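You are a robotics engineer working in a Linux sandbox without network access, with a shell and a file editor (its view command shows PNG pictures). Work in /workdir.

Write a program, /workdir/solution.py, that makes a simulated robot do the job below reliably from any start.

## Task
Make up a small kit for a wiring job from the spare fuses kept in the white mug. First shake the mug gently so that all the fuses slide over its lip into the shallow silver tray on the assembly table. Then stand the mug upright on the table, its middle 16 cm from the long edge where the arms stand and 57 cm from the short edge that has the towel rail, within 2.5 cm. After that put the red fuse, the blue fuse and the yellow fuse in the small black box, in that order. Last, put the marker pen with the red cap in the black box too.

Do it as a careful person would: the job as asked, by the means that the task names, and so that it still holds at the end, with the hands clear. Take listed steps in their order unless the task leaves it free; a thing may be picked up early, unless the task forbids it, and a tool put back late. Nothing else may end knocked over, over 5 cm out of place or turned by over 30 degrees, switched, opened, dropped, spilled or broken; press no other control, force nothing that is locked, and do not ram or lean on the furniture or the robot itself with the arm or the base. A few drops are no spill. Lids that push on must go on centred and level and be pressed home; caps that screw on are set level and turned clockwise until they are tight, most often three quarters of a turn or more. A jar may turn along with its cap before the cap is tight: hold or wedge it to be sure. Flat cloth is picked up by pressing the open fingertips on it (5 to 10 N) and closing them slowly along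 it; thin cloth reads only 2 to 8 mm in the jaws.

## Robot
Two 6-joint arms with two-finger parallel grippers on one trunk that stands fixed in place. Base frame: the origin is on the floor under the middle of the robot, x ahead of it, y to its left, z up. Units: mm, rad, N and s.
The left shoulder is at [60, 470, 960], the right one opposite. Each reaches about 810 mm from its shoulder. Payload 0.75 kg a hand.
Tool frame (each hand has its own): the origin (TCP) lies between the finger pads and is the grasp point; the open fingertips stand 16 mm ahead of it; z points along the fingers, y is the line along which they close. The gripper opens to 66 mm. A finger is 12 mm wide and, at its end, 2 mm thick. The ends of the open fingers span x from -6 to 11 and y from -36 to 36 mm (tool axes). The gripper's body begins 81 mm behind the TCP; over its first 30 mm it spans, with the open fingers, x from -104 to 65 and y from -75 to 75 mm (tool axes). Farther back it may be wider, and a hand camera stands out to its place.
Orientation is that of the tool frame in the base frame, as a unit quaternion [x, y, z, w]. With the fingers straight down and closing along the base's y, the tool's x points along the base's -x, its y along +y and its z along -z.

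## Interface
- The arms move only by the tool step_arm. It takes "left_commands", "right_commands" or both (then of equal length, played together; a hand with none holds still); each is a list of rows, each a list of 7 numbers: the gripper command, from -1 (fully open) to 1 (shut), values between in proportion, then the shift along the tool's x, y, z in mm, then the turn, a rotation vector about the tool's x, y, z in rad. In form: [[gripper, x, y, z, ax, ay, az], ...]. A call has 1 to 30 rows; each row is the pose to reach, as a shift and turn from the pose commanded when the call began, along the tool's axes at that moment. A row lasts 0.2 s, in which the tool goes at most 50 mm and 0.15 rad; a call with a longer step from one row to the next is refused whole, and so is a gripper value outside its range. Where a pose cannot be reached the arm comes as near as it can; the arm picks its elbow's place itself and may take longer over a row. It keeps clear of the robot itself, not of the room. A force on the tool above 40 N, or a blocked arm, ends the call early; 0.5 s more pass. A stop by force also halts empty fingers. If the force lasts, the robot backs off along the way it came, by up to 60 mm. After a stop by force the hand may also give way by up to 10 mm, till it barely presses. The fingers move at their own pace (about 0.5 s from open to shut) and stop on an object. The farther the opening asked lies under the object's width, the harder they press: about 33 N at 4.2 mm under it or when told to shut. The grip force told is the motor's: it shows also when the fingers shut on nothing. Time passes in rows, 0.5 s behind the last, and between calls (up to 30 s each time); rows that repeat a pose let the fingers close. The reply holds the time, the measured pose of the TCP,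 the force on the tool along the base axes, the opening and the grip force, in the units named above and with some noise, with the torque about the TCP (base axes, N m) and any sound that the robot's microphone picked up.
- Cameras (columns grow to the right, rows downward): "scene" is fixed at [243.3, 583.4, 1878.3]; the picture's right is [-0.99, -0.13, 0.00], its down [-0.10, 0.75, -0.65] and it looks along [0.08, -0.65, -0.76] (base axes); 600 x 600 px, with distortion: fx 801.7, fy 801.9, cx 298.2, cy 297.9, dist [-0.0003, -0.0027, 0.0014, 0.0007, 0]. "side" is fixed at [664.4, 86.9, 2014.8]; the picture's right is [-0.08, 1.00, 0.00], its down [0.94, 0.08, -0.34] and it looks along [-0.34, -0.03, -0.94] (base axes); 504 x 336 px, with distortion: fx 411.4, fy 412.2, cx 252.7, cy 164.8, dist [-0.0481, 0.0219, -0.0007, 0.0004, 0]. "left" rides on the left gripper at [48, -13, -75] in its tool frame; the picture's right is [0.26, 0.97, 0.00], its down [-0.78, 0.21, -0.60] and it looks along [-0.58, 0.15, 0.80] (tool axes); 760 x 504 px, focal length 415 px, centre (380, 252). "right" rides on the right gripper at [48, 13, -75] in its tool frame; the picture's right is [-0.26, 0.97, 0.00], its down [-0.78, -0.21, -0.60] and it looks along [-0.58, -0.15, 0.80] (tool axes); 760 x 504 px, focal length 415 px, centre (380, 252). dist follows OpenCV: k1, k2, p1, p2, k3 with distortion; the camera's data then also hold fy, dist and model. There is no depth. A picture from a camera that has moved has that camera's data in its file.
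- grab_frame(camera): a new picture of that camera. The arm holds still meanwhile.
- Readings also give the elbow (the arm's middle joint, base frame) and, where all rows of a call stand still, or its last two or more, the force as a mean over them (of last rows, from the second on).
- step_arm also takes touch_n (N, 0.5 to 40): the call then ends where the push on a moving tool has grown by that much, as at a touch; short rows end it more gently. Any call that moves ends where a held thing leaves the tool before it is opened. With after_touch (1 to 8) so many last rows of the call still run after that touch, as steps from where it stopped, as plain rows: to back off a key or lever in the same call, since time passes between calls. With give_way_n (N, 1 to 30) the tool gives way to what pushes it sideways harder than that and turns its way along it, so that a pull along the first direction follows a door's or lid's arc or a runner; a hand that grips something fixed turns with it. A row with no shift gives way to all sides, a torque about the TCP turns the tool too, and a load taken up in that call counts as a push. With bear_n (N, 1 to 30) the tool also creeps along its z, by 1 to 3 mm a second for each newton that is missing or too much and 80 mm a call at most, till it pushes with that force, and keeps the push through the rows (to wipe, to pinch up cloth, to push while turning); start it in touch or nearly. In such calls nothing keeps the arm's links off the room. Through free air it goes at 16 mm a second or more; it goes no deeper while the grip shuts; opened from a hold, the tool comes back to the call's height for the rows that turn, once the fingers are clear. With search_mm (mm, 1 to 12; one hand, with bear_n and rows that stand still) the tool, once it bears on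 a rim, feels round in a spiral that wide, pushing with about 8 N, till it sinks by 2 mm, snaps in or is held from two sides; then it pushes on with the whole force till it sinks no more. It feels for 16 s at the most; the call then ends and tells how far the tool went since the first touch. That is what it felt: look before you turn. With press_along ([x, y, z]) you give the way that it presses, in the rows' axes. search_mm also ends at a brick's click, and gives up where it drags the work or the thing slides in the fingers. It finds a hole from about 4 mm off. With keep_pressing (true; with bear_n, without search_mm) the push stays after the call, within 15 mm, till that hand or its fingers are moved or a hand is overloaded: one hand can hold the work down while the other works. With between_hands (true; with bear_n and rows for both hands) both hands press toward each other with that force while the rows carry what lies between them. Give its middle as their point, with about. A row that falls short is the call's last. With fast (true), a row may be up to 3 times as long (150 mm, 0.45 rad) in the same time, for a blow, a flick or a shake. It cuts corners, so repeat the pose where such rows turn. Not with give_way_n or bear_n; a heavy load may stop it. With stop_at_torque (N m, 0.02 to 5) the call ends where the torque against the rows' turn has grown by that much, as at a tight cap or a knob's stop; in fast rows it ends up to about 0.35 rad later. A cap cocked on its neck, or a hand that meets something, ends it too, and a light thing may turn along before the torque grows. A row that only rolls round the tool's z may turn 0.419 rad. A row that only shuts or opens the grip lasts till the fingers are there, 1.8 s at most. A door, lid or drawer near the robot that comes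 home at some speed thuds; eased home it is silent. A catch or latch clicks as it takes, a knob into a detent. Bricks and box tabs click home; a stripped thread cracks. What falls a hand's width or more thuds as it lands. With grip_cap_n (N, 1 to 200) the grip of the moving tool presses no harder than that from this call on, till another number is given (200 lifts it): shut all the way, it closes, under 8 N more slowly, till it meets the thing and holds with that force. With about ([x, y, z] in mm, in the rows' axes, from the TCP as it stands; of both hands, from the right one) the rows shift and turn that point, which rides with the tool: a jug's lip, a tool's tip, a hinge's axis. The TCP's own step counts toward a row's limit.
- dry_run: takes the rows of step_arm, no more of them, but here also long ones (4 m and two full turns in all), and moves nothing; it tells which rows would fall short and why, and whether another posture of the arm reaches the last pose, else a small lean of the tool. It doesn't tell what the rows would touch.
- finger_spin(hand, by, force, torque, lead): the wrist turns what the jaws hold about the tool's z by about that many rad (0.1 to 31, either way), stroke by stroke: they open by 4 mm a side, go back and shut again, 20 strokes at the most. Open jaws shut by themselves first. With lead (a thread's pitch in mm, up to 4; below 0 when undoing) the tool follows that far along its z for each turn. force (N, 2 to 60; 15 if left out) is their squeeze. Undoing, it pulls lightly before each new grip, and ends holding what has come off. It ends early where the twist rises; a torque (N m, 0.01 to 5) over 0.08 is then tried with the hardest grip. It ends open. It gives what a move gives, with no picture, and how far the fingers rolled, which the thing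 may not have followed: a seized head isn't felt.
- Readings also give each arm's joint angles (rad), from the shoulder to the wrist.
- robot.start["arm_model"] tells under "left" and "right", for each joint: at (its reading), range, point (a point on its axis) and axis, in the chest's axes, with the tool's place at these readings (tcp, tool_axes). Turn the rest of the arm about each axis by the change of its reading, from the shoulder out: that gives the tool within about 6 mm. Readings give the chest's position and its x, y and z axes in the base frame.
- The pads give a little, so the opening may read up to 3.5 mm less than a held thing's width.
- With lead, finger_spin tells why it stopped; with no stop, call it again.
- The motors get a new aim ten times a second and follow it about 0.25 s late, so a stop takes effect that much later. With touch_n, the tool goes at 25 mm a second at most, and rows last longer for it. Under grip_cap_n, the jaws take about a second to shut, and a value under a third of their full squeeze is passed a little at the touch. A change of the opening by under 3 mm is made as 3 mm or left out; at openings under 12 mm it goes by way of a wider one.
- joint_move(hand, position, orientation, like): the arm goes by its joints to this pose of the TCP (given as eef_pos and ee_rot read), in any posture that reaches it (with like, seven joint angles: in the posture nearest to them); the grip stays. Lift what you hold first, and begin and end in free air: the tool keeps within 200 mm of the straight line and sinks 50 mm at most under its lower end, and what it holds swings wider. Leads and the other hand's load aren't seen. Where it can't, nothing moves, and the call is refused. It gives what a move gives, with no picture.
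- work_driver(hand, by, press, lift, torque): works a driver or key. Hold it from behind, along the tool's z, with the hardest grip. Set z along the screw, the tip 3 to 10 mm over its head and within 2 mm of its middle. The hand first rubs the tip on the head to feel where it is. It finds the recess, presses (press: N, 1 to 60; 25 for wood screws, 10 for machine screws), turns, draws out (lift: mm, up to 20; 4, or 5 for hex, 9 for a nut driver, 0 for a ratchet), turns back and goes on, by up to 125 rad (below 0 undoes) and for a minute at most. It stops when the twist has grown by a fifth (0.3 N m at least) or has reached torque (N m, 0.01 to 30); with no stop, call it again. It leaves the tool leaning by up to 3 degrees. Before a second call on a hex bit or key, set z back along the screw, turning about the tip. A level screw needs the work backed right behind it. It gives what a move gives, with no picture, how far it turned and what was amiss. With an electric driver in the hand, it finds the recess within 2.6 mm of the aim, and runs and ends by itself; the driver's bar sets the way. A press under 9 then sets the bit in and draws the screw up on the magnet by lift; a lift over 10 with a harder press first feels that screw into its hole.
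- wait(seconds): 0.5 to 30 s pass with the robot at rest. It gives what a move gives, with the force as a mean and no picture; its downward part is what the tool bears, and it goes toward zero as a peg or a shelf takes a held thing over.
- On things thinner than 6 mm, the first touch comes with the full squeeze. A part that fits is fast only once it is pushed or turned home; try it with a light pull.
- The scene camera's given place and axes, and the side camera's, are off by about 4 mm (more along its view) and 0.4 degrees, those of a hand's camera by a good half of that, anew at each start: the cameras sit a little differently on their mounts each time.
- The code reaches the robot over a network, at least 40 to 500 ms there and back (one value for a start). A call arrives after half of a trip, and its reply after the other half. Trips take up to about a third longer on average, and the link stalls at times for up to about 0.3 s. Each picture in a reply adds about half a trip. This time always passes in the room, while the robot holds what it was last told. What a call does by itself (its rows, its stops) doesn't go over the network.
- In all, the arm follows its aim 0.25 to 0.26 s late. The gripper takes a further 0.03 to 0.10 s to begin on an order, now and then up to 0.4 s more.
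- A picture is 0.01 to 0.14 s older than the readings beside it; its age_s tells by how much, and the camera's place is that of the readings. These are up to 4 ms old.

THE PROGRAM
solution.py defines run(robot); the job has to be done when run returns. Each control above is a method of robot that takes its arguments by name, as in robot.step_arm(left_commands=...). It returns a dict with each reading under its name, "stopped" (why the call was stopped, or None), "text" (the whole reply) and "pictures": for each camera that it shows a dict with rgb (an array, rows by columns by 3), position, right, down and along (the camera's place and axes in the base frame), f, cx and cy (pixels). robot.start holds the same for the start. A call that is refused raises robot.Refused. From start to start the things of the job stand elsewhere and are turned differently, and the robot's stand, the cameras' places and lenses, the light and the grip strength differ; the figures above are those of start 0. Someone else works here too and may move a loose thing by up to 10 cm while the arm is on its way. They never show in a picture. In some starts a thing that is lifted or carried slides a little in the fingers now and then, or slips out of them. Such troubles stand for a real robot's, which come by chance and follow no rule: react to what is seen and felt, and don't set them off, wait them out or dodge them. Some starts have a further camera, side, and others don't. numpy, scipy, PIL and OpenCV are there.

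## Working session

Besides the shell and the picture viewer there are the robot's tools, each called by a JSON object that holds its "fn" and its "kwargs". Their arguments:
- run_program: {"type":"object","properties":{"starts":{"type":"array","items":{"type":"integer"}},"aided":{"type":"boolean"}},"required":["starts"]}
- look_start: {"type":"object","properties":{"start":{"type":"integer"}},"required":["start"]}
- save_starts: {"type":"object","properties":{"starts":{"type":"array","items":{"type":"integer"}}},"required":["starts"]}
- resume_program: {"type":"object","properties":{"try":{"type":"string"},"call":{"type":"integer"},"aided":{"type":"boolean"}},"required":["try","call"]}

Start 0 reads:
clock: 0.0
left_eef_pos: [301.0, 470.2, 1193.4]
left_ee_rot: [0.001, 1.0, 0.0, -0.003]
left_contact_force: [0.2, -0.3, 0.1]
left_torque: [0.08, -0.01, -0.02]
left_width: 66.0
left_grasp_force: 0.0
left_joint angles: [-0.002, -0.29, 0.0, 1.415, 0.0, 2.023, -0.003]
left_elbow: [31.8, 470.1, 1265.0]
right_eef_pos: [261.7, -126.3, 1195.7]
right_ee_rot: [0.0, 1.0, -0.004, -0.002]
right_contact_force: [-1.5, -0.8, -0.7]
right_torque: [0.0, 0.01, -0.02]
right_width: 66.0
right_grasp_force: 0.1
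right_joint angles: [1.04, 0.333, 0.0, 0.627, 0.0, 2.19, 1.038]
right_elbow: [138.1, -337.0, 1224.0]
chest position: [0.0, -0.2, 960.1]
chest axes: [[1.0, -0.0002, 0.0], [0.0002, 1.0, 0.0], [0.0, 0.0, 1.0]]
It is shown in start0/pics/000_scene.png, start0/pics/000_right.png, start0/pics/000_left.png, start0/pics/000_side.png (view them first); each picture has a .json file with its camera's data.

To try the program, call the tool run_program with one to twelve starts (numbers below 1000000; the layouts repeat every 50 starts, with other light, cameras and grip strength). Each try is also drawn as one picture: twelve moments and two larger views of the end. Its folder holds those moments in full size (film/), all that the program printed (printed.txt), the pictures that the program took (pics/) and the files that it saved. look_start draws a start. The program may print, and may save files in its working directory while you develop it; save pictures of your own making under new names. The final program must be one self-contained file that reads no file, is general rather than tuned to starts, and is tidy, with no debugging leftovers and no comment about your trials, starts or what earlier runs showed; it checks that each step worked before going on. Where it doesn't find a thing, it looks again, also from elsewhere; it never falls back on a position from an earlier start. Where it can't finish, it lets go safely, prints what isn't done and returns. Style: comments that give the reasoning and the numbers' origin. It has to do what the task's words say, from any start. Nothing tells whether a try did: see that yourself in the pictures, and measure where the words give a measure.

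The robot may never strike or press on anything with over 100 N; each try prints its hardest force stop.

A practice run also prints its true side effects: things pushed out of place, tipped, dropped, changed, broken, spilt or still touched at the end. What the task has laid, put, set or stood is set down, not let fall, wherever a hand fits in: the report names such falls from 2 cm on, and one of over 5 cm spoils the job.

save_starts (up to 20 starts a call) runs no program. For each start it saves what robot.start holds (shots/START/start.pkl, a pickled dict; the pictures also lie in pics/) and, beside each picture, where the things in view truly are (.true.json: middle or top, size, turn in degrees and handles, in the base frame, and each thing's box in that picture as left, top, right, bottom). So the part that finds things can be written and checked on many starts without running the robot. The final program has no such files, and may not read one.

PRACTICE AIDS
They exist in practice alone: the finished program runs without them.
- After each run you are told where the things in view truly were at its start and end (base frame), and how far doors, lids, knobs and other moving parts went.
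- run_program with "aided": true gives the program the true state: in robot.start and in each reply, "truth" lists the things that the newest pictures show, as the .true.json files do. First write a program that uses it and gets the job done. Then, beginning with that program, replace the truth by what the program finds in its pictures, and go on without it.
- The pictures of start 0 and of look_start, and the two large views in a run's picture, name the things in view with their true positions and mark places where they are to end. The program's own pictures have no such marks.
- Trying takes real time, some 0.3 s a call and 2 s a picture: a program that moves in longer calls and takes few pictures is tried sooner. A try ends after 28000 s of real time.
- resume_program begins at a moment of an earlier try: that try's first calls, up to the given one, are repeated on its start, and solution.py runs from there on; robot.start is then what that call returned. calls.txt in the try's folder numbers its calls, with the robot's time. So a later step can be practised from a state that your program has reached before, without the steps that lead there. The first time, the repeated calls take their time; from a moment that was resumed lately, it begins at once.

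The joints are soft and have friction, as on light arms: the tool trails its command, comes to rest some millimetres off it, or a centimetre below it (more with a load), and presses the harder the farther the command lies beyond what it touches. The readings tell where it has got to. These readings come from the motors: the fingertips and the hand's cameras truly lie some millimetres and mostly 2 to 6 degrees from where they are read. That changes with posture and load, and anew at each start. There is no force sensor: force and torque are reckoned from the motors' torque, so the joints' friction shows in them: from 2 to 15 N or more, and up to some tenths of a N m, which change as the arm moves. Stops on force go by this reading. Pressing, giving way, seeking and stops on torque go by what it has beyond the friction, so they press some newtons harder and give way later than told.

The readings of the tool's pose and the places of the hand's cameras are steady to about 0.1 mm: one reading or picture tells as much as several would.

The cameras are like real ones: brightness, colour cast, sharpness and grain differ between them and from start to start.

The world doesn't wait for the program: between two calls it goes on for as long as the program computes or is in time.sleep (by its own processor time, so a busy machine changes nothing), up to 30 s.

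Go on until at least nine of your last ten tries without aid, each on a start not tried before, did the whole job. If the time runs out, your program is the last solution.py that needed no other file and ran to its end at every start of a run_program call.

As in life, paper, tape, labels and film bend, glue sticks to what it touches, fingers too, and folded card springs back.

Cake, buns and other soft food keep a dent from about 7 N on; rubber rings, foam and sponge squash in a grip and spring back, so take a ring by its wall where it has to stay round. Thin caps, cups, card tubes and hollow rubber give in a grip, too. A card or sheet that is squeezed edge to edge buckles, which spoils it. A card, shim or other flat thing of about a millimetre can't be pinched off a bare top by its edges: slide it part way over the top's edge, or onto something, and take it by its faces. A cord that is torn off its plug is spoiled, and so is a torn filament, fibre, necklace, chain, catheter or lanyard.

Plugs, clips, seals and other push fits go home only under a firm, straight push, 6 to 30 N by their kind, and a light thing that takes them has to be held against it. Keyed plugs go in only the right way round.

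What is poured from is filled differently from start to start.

```bash
cd /workdir; ls -laR . | head -50; nproc; free -g; python3 -c "import cv2, numpy, scipy; print(cv2.__version__, numpy.__version__, scipy.__version__)"; python3 --version; pip list 2>/dev/null | head -50
```

```text
.:
total 16
drwxr-xr-x  4 agent agent 4096 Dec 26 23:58 .
drwxr-xr-x 22 root  root  4096 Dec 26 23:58 ..
drwxr-xr-x  2 agent agent 4096 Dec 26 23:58 pics
drwxr-xr-x  3 agent agent 4096 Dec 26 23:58 start0

./pics:
total 8
drwxr-xr-x 2 agent agent 4096 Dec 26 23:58 .
drwxr-xr-x 4 agent agent 4096 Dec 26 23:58 ..

./start0:
total 12
drwxr-xr-x 3 agent agent 4096 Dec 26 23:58 .
drwxr-xr-x 4 agent agent 4096 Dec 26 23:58 ..
drwxr-xr-x 2 agent agent 4096 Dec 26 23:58 pics

./start0/pics:
total 1696
drwxr-xr-x 2 agent agent   4096 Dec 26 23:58 .
drwxr-xr-x 3 agent agent   4096 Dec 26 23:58 ..
-rw-r--r-- 1 agent agent    195 Jan  1  1970 000_left.json
-rw-r--r-- 1 agent agent 519492 Jan  1  1970 000_left.png
-rw-r--r-- 1 agent agent    196 Jan  1  1970 000_right.json
-rw-r--r-- 1 agent agent 464303 Jan  1  1970 000_right.png
-rw-r--r-- 1 agent agent    275 Jan  1  1970 000_scene.json
-rw-r--r-- 1 agent agent 481921 Jan  1  1970 000_scene.png
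-rw-r--r-- 1 agent agent    272 Jan  1  1970 000_side.json
-rw-r--r-- 1 agent agent 240989 Jan  1  1970 000_side.png
2
               total        used        free      shared  buff/cache   available
Mem:               3           0           3           0           0           3
Swap:              0           0           0
4.12.0 2.3.5 1.16.1
Python 3.13.15
```

View /workdir/start0/pics/000_scene.png

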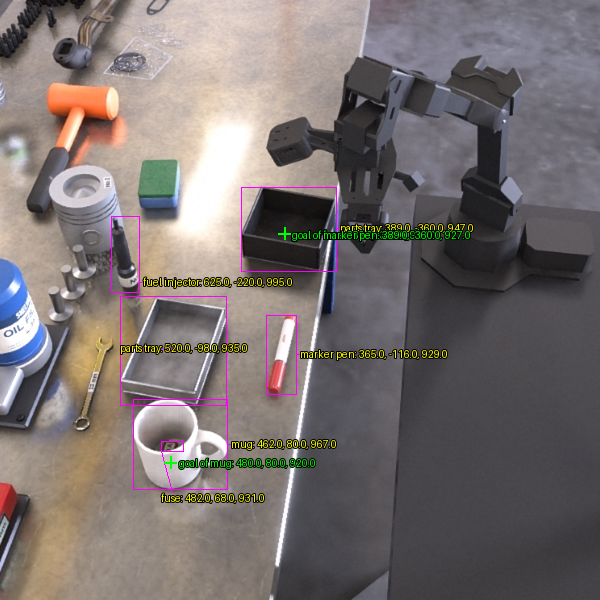

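View /workdir/start0/pics/000_right.png

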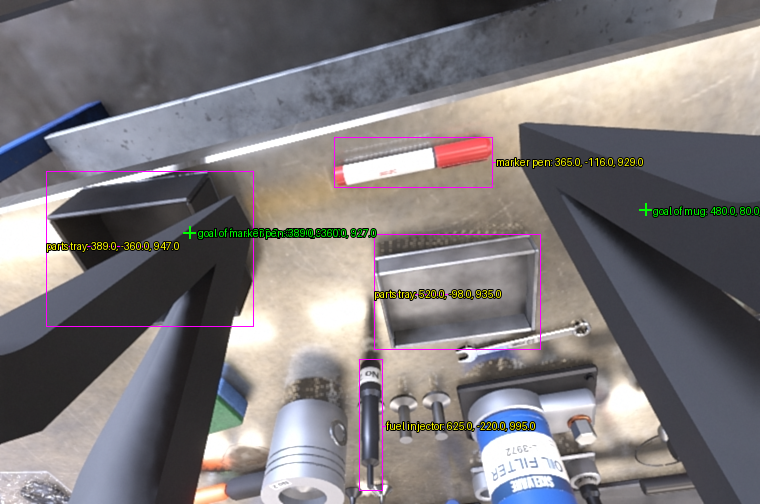

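View /workdir/start0/pics/000_left.png

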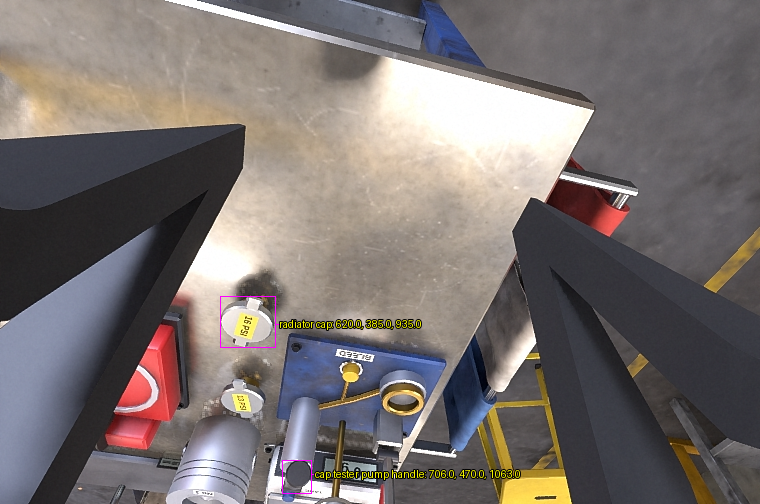

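View /workdir/start0/pics/000_side.png

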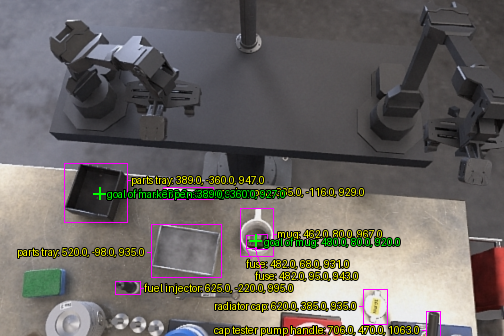

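{"fn": "save_starts", "kwargs": {"starts": [0,1,2,3,4,5,6,7,8,9,10,11,12,13,14,15,16,17,18,19]}}

```text
shots/0: start.pkl, pics/000_scene.true.json, pics/000_right.true.json, pics/000_left.true.json, pics/000_side.true.json
shots/1: start.pkl, pics/000_scene.true.json, pics/000_right.true.json, pics/000_left.true.json, pics/000_side.true.json
shots/2: start.pkl, pics/000_scene.true.json, pics/000_right.true.json, pics/000_left.true.json, pics/000_side.true.json
shots/3: start.pkl, pics/000_scene.true.json, pics/000_right.true.json, pics/000_left.true.json, pics/000_side.true.json
shots/4: start.pkl, pics/000_scene.true.json, pics/000_right.true.json, pics/000_left.true.json, pics/000_side.true.json
shots/5: start.pkl, pics/000_scene.true.json, pics/000_right.true.json, pics/000_left.true.json, pics/000_side.true.json
shots/6: start.pkl, pics/000_scene.true.json, pics/000_right.true.json, pics/000_left.true.json, pics/000_side.true.json
shots/7: start.pkl, pics/000_scene.true.json, pics/000_right.true.json, pics/000_left.true.json, pics/000_side.true.json
shots/8: start.pkl, pics/000_scene.true.json, pics/000_right.true.json, pics/000_left.true.json, pics/000_side.true.json
shots/9: start.pkl, pics/000_scene.true.json, pics/000_right.true.json, pics/000_left.true.json, pics/000_side.true.json
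shots/10: start.pkl, pics/000_scene.true.json, pics/000_right.true.json, pics/000_left.true.json, pics/000_side.true.json
shots/11: start.pkl, pics/000_scene.true.json, pics/000_right.true.json, pics/000_left.true.json, pics/000_side.true.json
shots/12: start.pkl, pics/000_scene.true.json, pics/000_right.true.json, pics/000_left.true.json, pics/000_side.true.json
shots/13: start.pkl, pics/000_scene.true.json, pics/000_right.true.json, pics/000_left.true.json, pics/000_side.true.json
shots/14: start.pkl, pics/000_scene.true.json, pics/000_right.true.json, pics/000_left.true.json, pics/000_side.true.json
shots/15: start.pkl, pics/000_scene.true.json, pics/000_right.true.json, pics/000_left.true.json, pics/000_side.true.json
shots/16: start.pkl, pics/000_scene.true.json, pics/000_right.true.json, pics/000_left.true.json, pics/000_side.true.json
shots/17: start.pkl, pics/000_scene.true.json, pics/000_right.true.json, pics/000_left.true.json, pics/000_side.true.json
shots/18: start.pkl, pics/000_scene.true.json, pics/000_right.true.json, pics/000_left.true.json, pics/000_side.true.json
shots/19: start.pkl, pics/000_scene.true.json, pics/000_right.true.json, pics/000_left.true.json, pics/000_side.true.json
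```

```bash
cd /workdir; cat start0/pics/*.json; ls -R shots | head -40
```

```text
{"position": [253.8, 458.0, 1269.3], "right": [-0.2542, 0.9671, 0.0007], "down": [0.781, 0.2049, 0.5899], "along": [0.5704, 0.1505, -0.8074], "f": 414.9, "cx": 380.0, "cy": 252.0, "age_s": 0.044}{"position": [214.1, -112.7, 1271.1], "right": [0.2565, 0.9665, -0.0106], "down": [0.7784, -0.2001, 0.595], "along": [0.573, -0.1609, -0.8036], "f": 414.9, "cx": 380.0, "cy": 252.0, "age_s": 0.05}{"position": [243.3, 583.4, 1878.3], "right": [-0.9917, -0.1289, 0.0], "down": [-0.0979, 0.7532, -0.6504], "along": [0.0838, -0.645, -0.7596], "f": 801.7, "cx": 298.2, "cy": 297.9, "fy": 801.9, "dist": [-0.0003, -0.0027, 0.0014, 0.0007, 0], "model": "radial", "age_s": 0.055}{"position": [664.4, 86.9, 2014.8], "right": [-0.084, 0.9965, 0.0], "down": [0.9364, 0.0789, -0.3418], "along": [-0.3406, -0.0287, -0.9398], "f": 411.4, "cx": 252.7, "cy": 164.8, "fy": 412.2, "dist": [-0.0481, 0.0219, -0.0007, 0.0004, 0], "model": "radial", "age_s": 0.09}shots:
0
1
10
11
12
13
14
15
16
17
18
19
2
3
4
5
6
7
8
9

shots/0:
pics
start.pkl

shots/0/pics:
000_left.json
000_left.png
000_left.true.json
000_right.json
000_right.png
000_right.true.json
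000_scene.json
000_scene.png
000_scene.true.json
000_side.json
000_side.png
000_side.true.json
```

{"fn": "save_starts", "kwargs": {"starts": [20,21,22,23,24,25,26,27,28,29,30,31,32,33,34,35,36,37,38,39]}}

```text
shots/20: start.pkl, pics/000_scene.true.json, pics/000_right.true.json, pics/000_left.true.json, pics/000_side.true.json
shots/21: start.pkl, pics/000_scene.true.json, pics/000_right.true.json, pics/000_left.true.json, pics/000_side.true.json
shots/22: start.pkl, pics/000_scene.true.json, pics/000_right.true.json, pics/000_left.true.json, pics/000_side.true.json
shots/23: start.pkl, pics/000_scene.true.json, pics/000_right.true.json, pics/000_left.true.json, pics/000_side.true.json
shots/24: start.pkl, pics/000_scene.true.json, pics/000_right.true.json, pics/000_left.true.json, pics/000_side.true.json
shots/25: start.pkl, pics/000_scene.true.json, pics/000_right.true.json, pics/000_left.true.json, pics/000_side.true.json
shots/26: start.pkl, pics/000_scene.true.json, pics/000_right.true.json, pics/000_left.true.json, pics/000_side.true.json
shots/27: start.pkl, pics/000_scene.true.json, pics/000_right.true.json, pics/000_left.true.json, pics/000_side.true.json
shots/28: start.pkl, pics/000_scene.true.json, pics/000_right.true.json, pics/000_left.true.json, pics/000_side.true.json
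shots/29: start.pkl, pics/000_scene.true.json, pics/000_right.true.json, pics/000_left.true.json, pics/000_side.true.json
shots/30: start.pkl, pics/000_scene.true.json, pics/000_right.true.json, pics/000_left.true.json, pics/000_side.true.json
shots/31: start.pkl, pics/000_scene.true.json, pics/000_right.true.json, pics/000_left.true.json, pics/000_side.true.json
shots/32: start.pkl, pics/000_scene.true.json, pics/000_right.true.json, pics/000_left.true.json, pics/000_side.true.json
shots/33: start.pkl, pics/000_scene.true.json, pics/000_right.true.json, pics/000_left.true.json, pics/000_side.true.json
shots/34: start.pkl, pics/000_scene.true.json, pics/000_right.true.json, pics/000_left.true.json, pics/000_side.true.json
shots/35: start.pkl, pics/000_scene.true.json, pics/000_right.true.json, pics/000_left.true.json, pics/000_side.true.json
shots/36: start.pkl, pics/000_scene.true.json, pics/000_right.true.json, pics/000_left.true.json, pics/000_side.true.json
shots/37: start.pkl, pics/000_scene.true.json, pics/000_right.true.json, pics/000_left.true.json, pics/000_side.true.json
shots/38: start.pkl, pics/000_scene.true.json, pics/000_right.true.json, pics/000_left.true.json, pics/000_side.true.json
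shots/39: start.pkl, pics/000_scene.true.json, pics/000_right.true.json, pics/000_left.true.json, pics/000_side.true.json
```

```bash
cd /workdir; for f in shots/0/pics/*.true.json; do echo $f; cat $f; echo; done; python3 -c "
import pickle, pprint
d=pickle.load(open('shots/0/start.pkl','rb'))
for k,v in d.items():
    if k=='pictures':
        for c,p in v.items():
            print(c, {a:(b.shape if a=='rgb' else b) for a,b in p.items()})
    else:
        print(k, ':'); pprint.pprint(v, width=200)
"
```

```text
shots/0/pics/000_left.true.json
{"time_s": 0.0, "things": [{"name": "mug", "centre": [462.0, 80.0, 967.0], "size": [116.0, 78.0, 95.0], "yaw": 180.0, "tilt": 0, "foot_top_z": [920.0, 1015.0], "handles": [[409.0, 80.0, 975.0]]}, {"name": "parts tray", "centre": [520.0, -98.0, 935.0], "size": [160.0, 110.0, 30.0], "yaw": -94.0, "tilt": 0, "foot_top_z": [920.0, 950.0]}, {"name": "assembly table", "top": [732.0, -273.0, 920.0], "size": [1785.0, 765.0], "yaw": -90.0}, {"name": "fuse", "centre": [482.0, 68.0, 931.0], "size": [29.0, 32.0, 8.0], "yaw": -90.0, "tilt": 0, "foot_top_z": [927.0, 935.0]}, {"name": "parts tray", "centre": [389.0, -360.0, 947.0], "size": [130.0, 120.0, 55.0], "yaw": -6.0, "tilt": 0, "foot_top_z": [920.0, 975.0]}, {"name": "fuse", "centre": [482.0, 95.0, 943.0], "size": [29.0, 32.0, 8.0], "yaw": -98.0, "tilt": 20, "foot_top_z": [934.0, 953.0]}, {"name": "marker pen", "centre": [365.0, -116.0, 929.0], "size": [135.0, 20.0, 18.0], "yaw": 88.0, "tilt": 0, "foot_top_z": [920.0, 938.0]}, {"name": "radiator cap", "centre": [620.0, 385.0, 935.0], "size": [80.0, 58.0, 30.0], "yaw": -10.0, "tilt": 0, "foot_top_z": [920.0, 950.0], "box": [220, 296, 275, 347]}, {"name": "cap tester pump handle", "centre": [706.0, 470.0, 1063.0], "handles": [[675.0, 470.0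, 1075.0]], "moves": "turns", "axis": [0.0, -1.0, 0.0], "pivot": [780.0, 470.0, 1033.0], "now": -0.0, "shut_open": [0.0, 35.0], "box": [282, 460, 311, 493]}, {"name": "fuel injector", "centre": [625.0, -220.0, 995.0], "size": [28.0, 28.0, 150.0], "yaw": -90.0, "tilt": 0, "foot_top_z": [920.0, 1070.0]}]}
shots/0/pics/000_right.true.json
{"time_s": 0.0, "things": [{"name": "mug", "centre": [462.0, 80.0, 967.0], "size": [116.0, 78.0, 95.0], "yaw": 180.0, "tilt": 0, "foot_top_z": [920.0, 1015.0], "handles": [[409.0, 80.0, 975.0]]}, {"name": "parts tray", "centre": [520.0, -98.0, 935.0], "size": [160.0, 110.0, 30.0], "yaw": -94.0, "tilt": 0, "foot_top_z": [920.0, 950.0], "box": [374, 234, 540, 349]}, {"name": "assembly table", "top": [732.0, -273.0, 920.0], "size": [1785.0, 765.0], "yaw": -90.0}, {"name": "fuse", "centre": [482.0, 68.0, 931.0], "size": [29.0, 32.0, 8.0], "yaw": -90.0, "tilt": 0, "foot_top_z": [927.0, 935.0]}, {"name": "parts tray", "centre": [389.0, -360.0, 947.0], "size": [130.0, 120.0, 55.0], "yaw": -6.0, "tilt": 0, "foot_top_z": [920.0, 975.0], "box": [46, 171, 253, 326]}, {"name": "fuse", "centre": [482.0, 95.0, 943.0], "size": [29.0, 32.0, 8.0], "yaw": -98.0, "tilt": 20, "foot_top_z": [934.0, 953.0]}, {"name": "marker pen", "centre": [365.0, -116.0, 929.0], "size": [135.0, 20.0, 18.0], "yaw": 88.0, "tilt": 0, "foot_top_z": [920.0, 938.0], "box": [334, 137, 492, 187]}, {"name": "radiator cap", "centre": [620.0, 385.0, 935.0], "size": [80.0, 58.0, 30.0], "yaw": -10.0, "tilt": 0, "foot_top_z": [920.0, 950.0]}, {"name": "cap tester pump handle", "centre": [706.0, 470.0, 1063.0], "handles": [[675.0, 470.0, 1075.0]], "moves": "turns", "axis": [0.0, -1.0, 0.0], "pivot": [780.0, 470.0, 1033.0], "now": -0.0, "shut_open": [0.0, 35.0]}, {"name": "fuel injector", "centre":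 [625.0, -220.0, 995.0], "size": [28.0, 28.0, 150.0], "yaw": -90.0, "tilt": 0, "foot_top_z": [920.0, 1070.0], "box": [359, 359, 382, 490]}]}
shots/0/pics/000_scene.true.json
{"time_s": 0.0, "things": [{"name": "mug", "centre": [462.0, 80.0, 967.0], "size": [116.0, 78.0, 95.0], "yaw": 180.0, "tilt": 0, "foot_top_z": [920.0, 1015.0], "handles": [[409.0, 80.0, 975.0]], "box": [133, 399, 227, 489]}, {"name": "parts tray", "centre": [520.0, -98.0, 935.0], "size": [160.0, 110.0, 30.0], "yaw": -94.0, "tilt": 0, "foot_top_z": [920.0, 950.0], "box": [120, 296, 226, 405]}, {"name": "assembly table", "top": [732.0, -273.0, 920.0], "size": [1785.0, 765.0], "yaw": -90.0}, {"name": "fuse", "centre": [482.0, 68.0, 931.0], "size": [29.0, 32.0, 8.0], "yaw": -90.0, "tilt": 0, "foot_top_z": [927.0, 935.0], "box": [161, 441, 183, 451]}, {"name": "parts tray", "centre": [389.0, -360.0, 947.0], "size": [130.0, 120.0, 55.0], "yaw": -6.0, "tilt": 0, "foot_top_z": [920.0, 975.0], "box": [241, 187, 336, 271]}, {"name": "fuse", "centre": [482.0, 95.0, 943.0], "size": [29.0, 32.0, 8.0], "yaw": -98.0, "tilt": 20, "foot_top_z": [934.0, 953.0]}, {"name": "marker pen", "centre": [365.0, -116.0, 929.0], "size": [135.0, 20.0, 18.0], "yaw": 88.0, "tilt": 0, "foot_top_z": [920.0, 938.0], "box": [266, 315, 296, 394]}, {"name": "radiator cap", "centre": [620.0, 385.0, 935.0], "size": [80.0, 58.0, 30.0], "yaw": -10.0, "tilt": 0, "foot_top_z": [920.0, 950.0]}, {"name": "cap tester pump handle", "centre": [706.0, 470.0, 1063.0], "handles": [[675.0, 470.0, 1075.0]], "moves": "turns", "axis": [0.0, -1.0, 0.0], "pivot": [780.0, 470.0, 1033.0], "now": -0.0, "shut_open": [0.0, 35.0]}, {"name": "fuel injector", "centre": [625.0, -220.0, 995.0], "size": [28.0, 28.0, 150.0], "yaw": -90.0, "tilt": 0, "foot_top_z": [920.0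, 1070.0], "box": [111, 216, 139, 292]}]}
shots/0/pics/000_side.true.json
{"time_s": 0.0, "things": [{"name": "mug", "centre": [462.0, 80.0, 967.0], "size": [116.0, 78.0, 95.0], "yaw": 180.0, "tilt": 0, "foot_top_z": [920.0, 1015.0], "handles": [[409.0, 80.0, 975.0]], "box": [240, 208, 273, 256]}, {"name": "parts tray", "centre": [520.0, -98.0, 935.0], "size": [160.0, 110.0, 30.0], "yaw": -94.0, "tilt": 0, "foot_top_z": [920.0, 950.0], "box": [151, 224, 221, 277]}, {"name": "assembly table", "top": [732.0, -273.0, 920.0], "size": [1785.0, 765.0], "yaw": -90.0}, {"name": "fuse", "centre": [482.0, 68.0, 931.0], "size": [29.0, 32.0, 8.0], "yaw": -90.0, "tilt": 0, "foot_top_z": [927.0, 935.0], "box": [246, 235, 256, 248]}, {"name": "parts tray", "centre": [389.0, -360.0, 947.0], "size": [130.0, 120.0, 55.0], "yaw": -6.0, "tilt": 0, "foot_top_z": [920.0, 975.0], "box": [64, 163, 127, 222]}, {"name": "fuse", "centre": [482.0, 95.0, 943.0], "size": [29.0, 32.0, 8.0], "yaw": -98.0, "tilt": 20, "foot_top_z": [934.0, 953.0], "box": [255, 234, 267, 249]}, {"name": "marker pen", "centre": [365.0, -116.0, 929.0], "size": [135.0, 20.0, 18.0], "yaw": 88.0, "tilt": 0, "foot_top_z": [920.0, 938.0], "box": [163, 187, 213, 199]}, {"name": "radiator cap", "centre": [620.0, 385.0, 935.0], "size": [80.0, 58.0, 30.0], "yaw": -10.0, "tilt": 0, "foot_top_z": [920.0, 950.0], "box": [363, 289, 387, 324]}, {"name": "cap tester pump handle", "centre": [706.0, 470.0, 1063.0], "handles": [[675.0, 470.0, 1075.0]], "moves": "turns", "axis": [0.0, -1.0, 0.0], "pivot": [780.0, 470.0, 1033.0], "now": -0.0, "shut_open": [0.0, 35.0], "box": [426, 311, 440, 339]}, {"name": "fuel injector", "centre": [625.0, -220.0, 995.0], "size": [28.0, 28.0, 150.0], "yaw": -90.0, "tilt": 0, "foot_top_z": [920.0, 1070.0], "box":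 [115, 281, 140, 294]}]}
stopped :
None
text :
('clock: 0.0\n'
 'left_eef_pos: [301.0, 470.2, 1193.4]\n'
 'left_ee_rot: [0.001, 1.0, 0.0, -0.003]\n'
 'left_contact_force: [0.2, -0.3, 0.1]\n'
 'left_torque: [0.08, -0.01, -0.02]\n'
 'left_width: 66.0\n'
 'left_grasp_force: 0.0\n'
 'left_joint angles: [-0.002, -0.29, 0.0, 1.415, 0.0, 2.023, -0.003]\n'
 'left_elbow: [31.8, 470.1, 1265.0]\n'
 'right_eef_pos: [261.7, -126.3, 1195.7]\n'
 'right_ee_rot: [0.0, 1.0, -0.004, -0.002]\n'
 'right_contact_force: [-1.5, -0.8, -0.7]\n'
 'right_torque: [0.0, 0.01, -0.02]\n'
 'right_width: 66.0\n'
 'right_grasp_force: 0.1\n'
 'right_joint angles: [1.04, 0.333, 0.0, 0.627, 0.0, 2.19, 1.038]\n'
 'right_elbow: [138.1, -337.0, 1224.0]\n'
 'chest position: [0.0, -0.2, 960.1]\n'
 'chest axes: [[1.0, -0.0002, 0.0], [0.0002, 1.0, 0.0], [0.0, 0.0, 1.0]]')
clock :
0.0
left_eef_pos :
[301.0, 470.2, 1193.4]
left_ee_rot :
[0.001, 1.0, 0.0, -0.003]
left_contact_force :
[0.2, -0.3, 0.1]
left_torque :
[0.08, -0.01, -0.02]
left_width :
66.0
left_grasp_force :
0.0
left_joint angles :
[-0.002, -0.29, 0.0, 1.415, 0.0, 2.023, -0.003]
left_elbow :
[31.8, 470.1, 1265.0]
right_eef_pos :
[261.7, -126.3, 1195.7]
right_ee_rot :
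[0.0, 1.0, -0.004, -0.002]
right_contact_force :
[-1.5, -0.8, -0.7]
right_torque :
[0.0, 0.01, -0.02]
right_width :
66.0
right_grasp_force :
0.1
right_joint angles :
[1.04, 0.333, 0.0, 0.627, 0.0, 2.19, 1.038]
right_elbow :
[138.1, -337.0, 1224.0]
chest position :
[0.0, -0.2, 960.1]
chest axes :
[[1.0, -0.0002, 0.0], [0.0002, 1.0, 0.0], [0.0, 0.0, 1.0]]
scene {'position': array([ 243.3,  583.4, 1878.3]), 'right': array([-0.9917, -0.1289,  0.    ]), 'down': array([-0.0979,  0.7532, -0.6504]), 'along': array([ 0.0838, -0.645 , -0.7596]), 'f': 801.7, 'cx': 298.2, 'cy': 297.9, 'fy': 801.9, 'dist': array([-0.0003, -0.0027,  0.0014,  0.0007,  0.    ]), 'model': 'radial', 'age_s': 0.055, 'rgb': (600, 600, 3)}
right {'position': array([ 214.1, -112.7, 1271.1]), 'right': array([ 0.2565,  0.9665, -0.0106]), 'down': array([ 0.7784, -0.2001,  0.595 ]), 'along': array([ 0.573 , -0.1609, -0.8036]), 'f': 414.9, 'cx': 380.0, 'cy': 252.0, 'age_s': 0.05, 'rgb': (504, 760, 3)}
left {'position': array([ 253.8,  458. , 1269.3]), 'right': array([-2.542e-01,  9.671e-01,  7.000e-04]), 'down': array([0.781 , 0.2049, 0.5899]), 'along': array([ 0.5704,  0.1505, -0.8074]), 'f': 414.9, 'cx': 380.0, 'cy': 252.0, 'age_s': 0.044, 'rgb': (504, 760, 3)}
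side {'position': array([ 664.4,   86.9, 2014.8]), 'right': array([-0.084 ,  0.9965,  0.    ]), 'down': array([ 0.9364,  0.0789, -0.3418]), 'along': array([-0.3406, -0.0287, -0.9398]), 'f': 411.4, 'cx': 252.7, 'cy': 164.8, 'fy': 412.2, 'dist': array([-0.0481,  0.0219, -0.0007,  0.0004,  0.    ]), 'model': 'radial', 'age_s': 0.09, 'rgb': (336, 504, 3)}
arm_model :
{'left': {'at': [-0.00122, -0.28903, 0.0, 1.41616, 0.00087, 2.02301, -0.00279],
          'axis': [[0.0, 0.0, -1.0], [-0.0011, 1.0, 0.0], [0.0, 0.0, 0.0], [-0.0011, 1.0, 0.0], [-0.9032, -0.001, -0.4292], [-0.0008, 1.0, -0.0008], [0.0086, 0.0008, 1.0]],
          'point': [[60.0, 470.0, -48.0], [60.0, 470.0, 0.0], [60.0, 470.0, 0.0], [31.6, 470.0, 304.5], [212.2, 470.2, 390.4], [302.6, 470.3, 433.3], [301.7, 470.2, 328.5]],
          'range': [[-3.05433, 3.05433], [-1.81514, 1.22173], [0.0, 0.0], [0.03491, 3.10669], [-3.05433, 3.05433], [-1.8326, 2.19911], [-3.05433, 3.05433]],
          'slides': [False, False, False, False, False, False, False],
          'tcp': [300.9, 470.1, 233.6],
          'tool_axes': [[-1.0, 0.0012, 0.0078], [0.0012, 1.0, -0.0008], [-0.0078, -0.0008, -1.0]]},
 'right': {'at': [1.04039, 0.33406, 0.0, 0.6271, -0.0007, 2.19074, 1.03899],
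           'axis': [[0.0, 0.0, 1.0], [-0.8626, 0.5059, 0.0], [0.0, 0.0, 0.0], [-0.8626, 0.5059, 0.0], [0.4148, 0.7072, 0.5726], [-0.8624, 0.5063, -0.0005], [-0.0047, -0.0091, -0.9999]],
           'point': [[60.0, -470.0, -48.1], [60.0, -470.0, 0.0], [60.0, -470.0, 0.0], [138.2, -336.6, 263.9], [221.2, -195.2, 378.4], [262.7, -124.5, 435.7], [262.2, -125.4, 330.9]],
           'range': [[-3.05433, 3.05433], [-1.81514, 1.22173], [0.0, 0.0], [0.03491, 3.10669], [-3.05433, 3.05433], [-1.8326, 2.19911], [-3.05433, 3.05433]],
           'slides': [False, False, False, False, False, False, False],
           'tcp': [261.8, -126.3, 235.9],
           'tool_axes': [[-1.0, -0.0002, 0.0039], [-0.0002, 1.0, -0.0091], [-0.0039, -0.0091, -1.0]]}}
```

{"fn": "save_starts", "kwargs": {"starts": [40,41,42,43,44,45,46,47,48,49]}}

```text
shots/40: start.pkl, pics/000_scene.true.json, pics/000_right.true.json, pics/000_left.true.json, pics/000_side.true.json
shots/41: start.pkl, pics/000_scene.true.json, pics/000_right.true.json, pics/000_left.true.json, pics/000_side.true.json
shots/42: start.pkl, pics/000_scene.true.json, pics/000_right.true.json, pics/000_left.true.json, pics/000_side.true.json
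shots/43: start.pkl, pics/000_scene.true.json, pics/000_right.true.json, pics/000_left.true.json, pics/000_side.true.json
shots/44: start.pkl, pics/000_scene.true.json, pics/000_right.true.json, pics/000_left.true.json, pics/000_side.true.json
shots/45: start.pkl, pics/000_scene.true.json, pics/000_right.true.json, pics/000_left.true.json, pics/000_side.true.json
shots/46: start.pkl, pics/000_scene.true.json, pics/000_right.true.json, pics/000_left.true.json, pics/000_side.true.json
shots/47: start.pkl, pics/000_scene.true.json, pics/000_right.true.json, pics/000_left.true.json, pics/000_side.true.json
shots/48: start.pkl, pics/000_scene.true.json, pics/000_right.true.json, pics/000_left.true.json, pics/000_side.true.json
shots/49: start.pkl, pics/000_scene.true.json, pics/000_right.true.json, pics/000_left.true.json, pics/000_side.true.json
```

```bash
cd /workdir; mkdir -p dev; cat > dev/summ.py <<'E'
import json,glob,pickle,sys
for s in range(50):
    try: d=pickle.load(open(f'shots/{s}/start.pkl','rb'))
    except: continue
    t=json.load(open(f'shots/{s}/pics/000_scene.true.json'))['things']
    out=[]
    for o in t:
        n=o['name']
        if n in('radiator cap','cap tester pump handle'): continue
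        c=o.get('centre',o.get('top'))
        if n=='fuse': continue
        out.append(f"{n[:6]} {[int(x) for x in c]} {int(o.get('yaw',0))}")
    print(s,list(d['pictures'].keys())[3:], sum(o['name']=='fuse' for o in t),' | '.join(out))
E
python3 dev/summ.py
```

```text
0 ['side'] 2 mug [462, 80, 967] 180 | parts  [520, -98, 935] -94 | assemb [732, -273, 920] -90 | parts  [389, -360, 947] -6 | marker [365, -116, 929] 88 | fuel i [625, -220, 995] -90
1 ['side'] 2 mug [412, 30, 967] 180 | parts  [477, -122, 935] 92 | assemb [682, -323, 920] -90 | parts  [406, -349, 947] 73 | marker [292, -158, 929] -84 | fuel i [575, -270, 995] -90 | cap te [634, 464, 941] 0 | spanne [575, -80, 923] -86
2 ['side'] 2 mug [412, 130, 967] -180 | parts  [383, 21, 935] 179 | assemb [682, -223, 920] -90 | parts  [387, -331, 947] 92 | marker [327, -144, 929] -83 | sponge [585, -400, 936] 0 | cap te [634, 564, 941] 0 | fuel i [575, -170, 995] -90
3 ['side'] 3 mug [412, 130, 967] -180 | parts  [441, -88, 935] -128 | assemb [682, -223, 920] -90 | parts  [397, -306, 947] -56 | marker [300, 9, 929] 91 | sponge [585, -400, 936] 0 | spanne [575, 20, 923] -86 | fuel i [575, -170, 995] -90
4 ['side'] 2 mug [412, 130, 967] -180 | parts  [462, -25, 935] -71 | assemb [682, -223, 920] -90 | parts  [398, -315, 947] 106 | marker [307, -24, 929] -125 | sponge [585, -400, 936] 0 | cap te [634, 564, 941] 0 | fuel i [575, -170, 995] -90
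5 ['side'] 3 mug [462, 130, 967] -180 | parts  [470, -75, 935] 108 | assemb [732, -223, 920] -90 | parts  [464, -280, 947] -65 | marker [348, -147, 929] -96 | sponge [635, -400, 936] 0
6 ['side'] 3 mug [412, 130, 967] -180 | parts  [440, -55, 935] -84 | assemb [682, -223, 920] -90 | parts  [415, -250, 947] -18 | marker [296, -27, 929] 94 | sponge [585, -400, 936] 0 | spanne [575, 20, 923] -86 | fuel i [575, -170, 995] -90
7 ['side'] 2 mug [462, 80, 967] -180 | parts  [492, -68, 935] 65 | assemb [732, -272, 920] -90 | parts  [391, -293, 947] -119 | marker [350, -39, 929] 86 | sponge [635, -450, 936] 0 | cap te [684, 514, 941] 0 | fuel i [625, -220, 995] -90
8 ['side'] 3 mug [412, 130, 967] -180 | parts  [452, -1, 935] -17 | assemb [682, -223, 920] -90 | parts  [436, -316, 947] 162 | marker [326, -153, 929] -170 | sponge [585, -400, 936] 0 | fuel i [575, -170, 995] -90 | spanne [575, 20, 923] -86
9 ['side'] 3 mug [362, 180, 967] -180 | parts  [404, -40, 935] -80 | assemb [632, -173, 920] -90 | parts  [280, -279, 947] -160 | marker [271, -44, 929] -87 | sponge [535, -350, 936] 0 | spanne [525, 70, 923] -86 | test p [650, 125, 973] -90 | fitted [650, 40, 1028] -90 | piston [620, -230, 972] -70
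10 ['side'] 3 mug [412, 130, 967] -180 | parts  [452, -9, 935] 94 | assemb [682, -223, 920] -90 | parts  [441, -285, 947] 124 | marker [297, 14, 929] 86 | sponge [585, -400, 936] 0 | spanne [575, 20, 923] -86 | fuel i [575, -170, 995] -90
11 ['side'] 3 mug [412, 230, 967] -180 | parts  [435, 66, 935] 82 | assemb [682, -123, 920] -90 | parts  [388, -123, 947] 12 | marker [303, 51, 929] -120 | sponge [585, -300, 936] 0 | spanne [575, 120, 923] -86
12 ['side'] 3 mug [362, 180, 967] -180 | parts  [351, 25, 935] 93 | assemb [632, -173, 920] -90 | parts  [405, -203, 947] 21 | marker [255, -60, 929] -86 | sponge [535, -350, 936] 0 | spanne [525, 70, 923] -86 | piston [620, -230, 972] -70
13 ['side'] 3 mug [412, 180, 967] -180 | parts  [438, -34, 935] 95 | assemb [682, -173, 920] -90 | parts  [377, -256, 947] -70 | marker [307, -9, 929] 129 | sponge [585, -350, 936] 0 | spanne [575, 70, 923] -86
14 ['side'] 3 mug [362, 180, 967] -180 | parts  [417, 34, 935] 108 | assemb [632, -173, 920] -90 | parts  [371, -259, 947] 149 | marker [265, -57, 929] 69 | sponge [535, -350, 936] 0 | spanne [525, 70, 923] -86 | piston [620, -230, 972] -70 | fuel i [525, -120, 995] -90 | fitted [650, 40, 1028] -90
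15 ['side'] 3 mug [412, 130, 967] -180 | parts  [444, 4, 935] -3 | assemb [682, -223, 920] -90 | parts  [336, -317, 947] -8 | marker [307, -151, 929] -86 | sponge [585, -400, 936] 0 | spanne [575, 20, 923] -86 | fuel i [575, -170, 995] -90
16 ['side'] 3 mug [362, 180, 967] -180 | parts  [380, 10, 935] -90 | assemb [632, -173, 920] -90 | parts  [316, -262, 947] 69 | marker [283, 14, 929] 104 | sponge [535, -350, 936] 0 | spanne [525, 70, 923] -86 | piston [620, -230, 972] -70
17 ['side'] 2 mug [512, 130, 967] -180 | parts  [558, -14, 935] 175 | assemb [783, -223, 920] -90 | parts  [451, -207, 947] -31 | marker [410, -23, 929] -71 | sponge [685, -400, 936] 0
18 ['side'] 3 mug [462, 80, 967] -180 | parts  [489, -84, 935] 104 | assemb [732, -272, 920] -90 | parts  [452, -406, 947] 51 | marker [365, -55, 929] -76 | sponge [635, -450, 936] 0 | cap te [684, 514, 941] 0 | fuel i [625, -220, 995] -90
19 ['side'] 3 mug [462, 80, 967] -180 | parts  [479, -67, 935] 80 | assemb [732, -272, 920] -90 | parts  [483, -317, 947] -81 | marker [342, -201, 929] -87 | sponge [635, -450, 936] 0 | cap te [684, 514, 941] 0 | fuel i [625, -220, 995] -90
20 ['side'] 3 mug [362, 130, 967] -180 | parts  [430, -10, 935] -86 | assemb [632, -223, 920] -90 | parts  [361, -321, 947] 5 | marker [263, 22, 929] 100 | sponge [535, -400, 936] 0 | spanne [525, 20, 923] -86 | fuel i [525, -170, 995] -90 | piston [620, -280, 972] -70 | test p [650, 75, 973] -90 | fitted [650, -10, 1028] -90
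21 ['side'] 2 mug [412, 130, 967] -180 | parts  [439, -65, 935] -88 | assemb [682, -223, 920] -90 | parts  [421, -260, 947] -4 | marker [317, -14, 929] -99 | sponge [585, -400, 936] 0 | cap te [634, 564, 941] 0 | fuel i [575, -170, 995] -90
22 ['side'] 3 mug [412, 130, 967] -180 | parts  [449, -18, 935] 67 | assemb [682, -223, 920] -90 | parts  [337, -212, 947] 90 | marker [292, -20, 929] 74 | sponge [585, -400, 936] 0 | spanne [575, 20, 923] -86 | fuel i [575, -170, 995] -90
23 ['side'] 2 mug [462, 130, 967] -180 | parts  [486, -21, 935] -131 | assemb [732, -223, 920] -90 | parts  [394, -325, 947] -74 | marker [351, -25, 929] 76 | sponge [635, -400, 936] 0
24 ['side'] 2 mug [362, 180, 967] -180 | parts  [413, -85, 935] -86 | assemb [632, -173, 920] -90 | parts  [332, -273, 947] 127 | marker [266, 52, 929] -76 | sponge [535, -350, 936] 0 | spanne [525, 70, 923] -86 | fuel i [525, -120, 995] -90 | piston [620, -230, 972] -70 | fitted [650, 40, 1028] -90
25 ['side'] 2 mug [462, 80, 967] -180 | parts  [496, -81, 935] -170 | assemb [732, -272, 920] -90 | parts  [489, -282, 947] -30 | marker [345, -116, 929] -68 | sponge [635, -450, 936] 0 | cap te [684, 514, 941] 0 | fuel i [625, -220, 995] -90
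26 ['side'] 3 mug [362, 180, 967] -180 | parts  [389, 13, 935] 69 | assemb [632, -173, 920] -90 | parts  [385, -188, 947] 141 | marker [263, -8, 929] -109 | sponge [535, -350, 936] 0 | spanne [525, 70, 923] -86 | fitted [650, 40, 1028] -90 | test p [650, 125, 973] -90 | piston [620, -230, 972] -70
27 ['side'] 3 mug [412, 230, 967] -180 | parts  [467, 59, 935] 79 | assemb [682, -123, 920] -90 | parts  [380, -161, 947] -147 | marker [306, 60, 929] 51 | sponge [585, -300, 936] 0 | spanne [575, 120, 923] -86
28 ['side'] 3 mug [462, 130, 967] -180 | parts  [507, -15, 935] -72 | assemb [732, -223, 920] -90 | parts  [485, -349, 947] 79 | marker [358, -117, 929] 65 | sponge [635, -400, 936] 0
29 ['side'] 2 mug [412, 80, 967] 180 | parts  [425, -65, 935] 71 | assemb [682, -273, 920] -90 | parts  [393, -351, 947] -59 | marker [320, -100, 929] -90 | fuel i [575, -220, 995] -90 | cap te [634, 514, 941] 0 | spanne [575, -30, 923] -86
30 ['side'] 3 mug [462, 130, 967] -180 | parts  [496, -25, 935] 174 | assemb [732, -223, 920] -90 | parts  [433, -213, 947] -87 | marker [360, -7, 929] -97 | sponge [635, -400, 936] 0
31 ['side'] 2 mug [462, 80, 967] -180 | parts  [495, -46, 935] -3 | assemb [732, -272, 920] -90 | parts  [443, -386, 947] -3 | marker [359, -191, 929] -66 | sponge [635, -450, 936] 0 | cap te [684, 514, 941] 0 | fuel i [625, -220, 995] -90
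32 ['side'] 3 mug [412, 130, 967] -180 | parts  [418, -109, 935] 3 | assemb [682, -223, 920] -90 | parts  [406, -266, 947] -25 | marker [308, 64, 929] -72 | sponge [585, -400, 936] 0 | spanne [575, 20, 923] -86 | fuel i [575, -170, 995] -90
33 ['side'] 3 mug [412, 130, 967] -180 | parts  [442, -69, 935] 174 | assemb [682, -223, 920] -90 | parts  [362, -343, 947] 111 | marker [303, -155, 929] 72 | sponge [585, -400, 936] 0 | cap te [634, 564, 941] 0 | fuel i [575, -170, 995] -90
34 ['side'] 3 mug [562, 180, 967] -180 | parts  [567, 22, 935] -76 | assemb [832, -173, 920] -90 | parts  [581, -200, 947] -83 | marker [450, -45, 929] 75
35 ['side'] 2 mug [412, 230, 967] -180 | parts  [438, -18, 935] -6 | assemb [682, -123, 920] -90 | parts  [412, -239, 947] 165 | marker [302, -1, 929] 107 | sponge [585, -300, 936] 0 | spanne [575, 120, 923] -86
36 ['side'] 3 mug [362, 180, 967] -180 | parts  [395, 5, 935] 102 | assemb [632, -173, 920] -90 | parts  [403, -304, 947] -15 | marker [253, -123, 929] 121 | sponge [535, -350, 936] 0 | spanne [525, 70, 923] -86 | test p [650, 125, 973] -90 | fitted [650, 40, 1028] -90 | piston [620, -230, 972] -70
37 ['side'] 2 mug [412, 130, 967] -180 | parts  [447, -54, 935] 10 | assemb [682, -223, 920] -90 | parts  [429, -313, 947] 78 | marker [313, -148, 929] -110 | sponge [585, -400, 936] 0 | cap te [634, 564, 941] 0 | fuel i [575, -170, 995] -90
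38 ['side'] 3 mug [462, 180, 967] -180 | parts  [535, 3, 935] -89 | assemb [732, -173, 920] -90 | parts  [421, -217, 947] -17 | marker [357, 12, 929] 82 | sponge [635, -350, 936] 0
39 ['side'] 2 mug [412, 80, 967] -180 | parts  [430, -90, 935] -90 | assemb [682, -272, 920] -90 | parts  [386, -358, 947] 134 | marker [335, -83, 929] 79 | sponge [585, -450, 936] 0 | fuel i [575, -220, 995] -90 | piston [670, -330, 972] -70 | spanne [575, -30, 923] -86
40 ['side'] 2 mug [412, 230, 967] -180 | parts  [474, 60, 935] 87 | assemb [682, -123, 920] -90 | parts  [414, -179, 947] -111 | marker [306, 77, 929] -123 | sponge [585, -300, 936] 0 | spanne [575, 120, 923] -86
41 ['side'] 3 mug [462, 130, 967] -180 | parts  [501, -32, 935] -93 | assemb [732, -223, 920] -90 | parts  [466, -321, 947] 165 | marker [356, -81, 929] -126 | sponge [635, -400, 936] 0
42 ['side'] 3 mug [462, 80, 967] -180 | parts  [489, -76, 935] -166 | assemb [732, -272, 920] -90 | parts  [458, -358, 947] -127 | marker [346, -151, 929] -70 | sponge [635, -450, 936] 0 | cap te [684, 514, 941] 0 | fuel i [625, -220, 995] -90
43 ['side'] 3 mug [462, 130, 967] -180 | parts  [512, -64, 935] 90 | assemb [732, -223, 920] -90 | parts  [455, -349, 947] -169 | marker [362, -55, 929] -75 | sponge [635, -400, 936] 0
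44 ['side'] 3 mug [362, 180, 967] -180 | parts  [381, -13, 935] 87 | assemb [632, -173, 920] -90 | parts  [354, -308, 947] -80 | marker [256, -40, 929] -55 | sponge [535, -350, 936] 0 | spanne [525, 70, 923] -86 | fitted [650, 40, 1028] -90 | test p [650, 125, 973] -90 | fuel i [525, -120, 995] -90 | piston [620, -230, 972] -70
45 ['side'] 3 mug [362, 180, 967] -180 | parts  [415, 17, 935] -106 | assemb [632, -173, 920] -90 | parts  [295, -188, 947] -144 | marker [244, 81, 929] -101 | sponge [535, -350, 936] 0 | spanne [525, 70, 923] -86 | test p [650, 125, 973] -90 | piston [620, -230, 972] -70
46 ['side'] 3 mug [412, 130, 967] -180 | parts  [460, -37, 935] -89 | assemb [682, -223, 920] -90 | parts  [333, -226, 947] -77 | marker [325, -64, 929] 87 | sponge [585, -400, 936] 0 | spanne [575, 20, 923] -86 | fuel i [575, -170, 995] -90
47 ['side'] 3 mug [412, 80, 967] 180 | parts  [411, -38, 935] 1 | assemb [682, -273, 920] -90 | parts  [423, -319, 947] -79 | marker [308, -177, 929] -76 | fuel i [575, -220, 995] -90 | cap te [634, 514, 941] 0 | spanne [575, -30, 923] -86
48 ['side'] 3 mug [412, 130, 967] -180 | parts  [430, -13, 935] -27 | assemb [682, -223, 920] -90 | parts  [405, -231, 947] 107 | marker [300, -35, 929] 94 | sponge [585, -400, 936] 0 | spanne [575, 20, 923] -86 | fuel i [575, -170, 995] -90
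49 ['side'] 3 mug [412, 80, 967] -180 | parts  [445, -61, 935] -25 | assemb [682, -272, 920] -90 | parts  [414, -328, 947] -114 | marker [303, -118, 929] -92 | fuel i [575, -220, 995] -90 | cap te [634, 514, 941] 0 | spanne [575, -30, 923] -86
```

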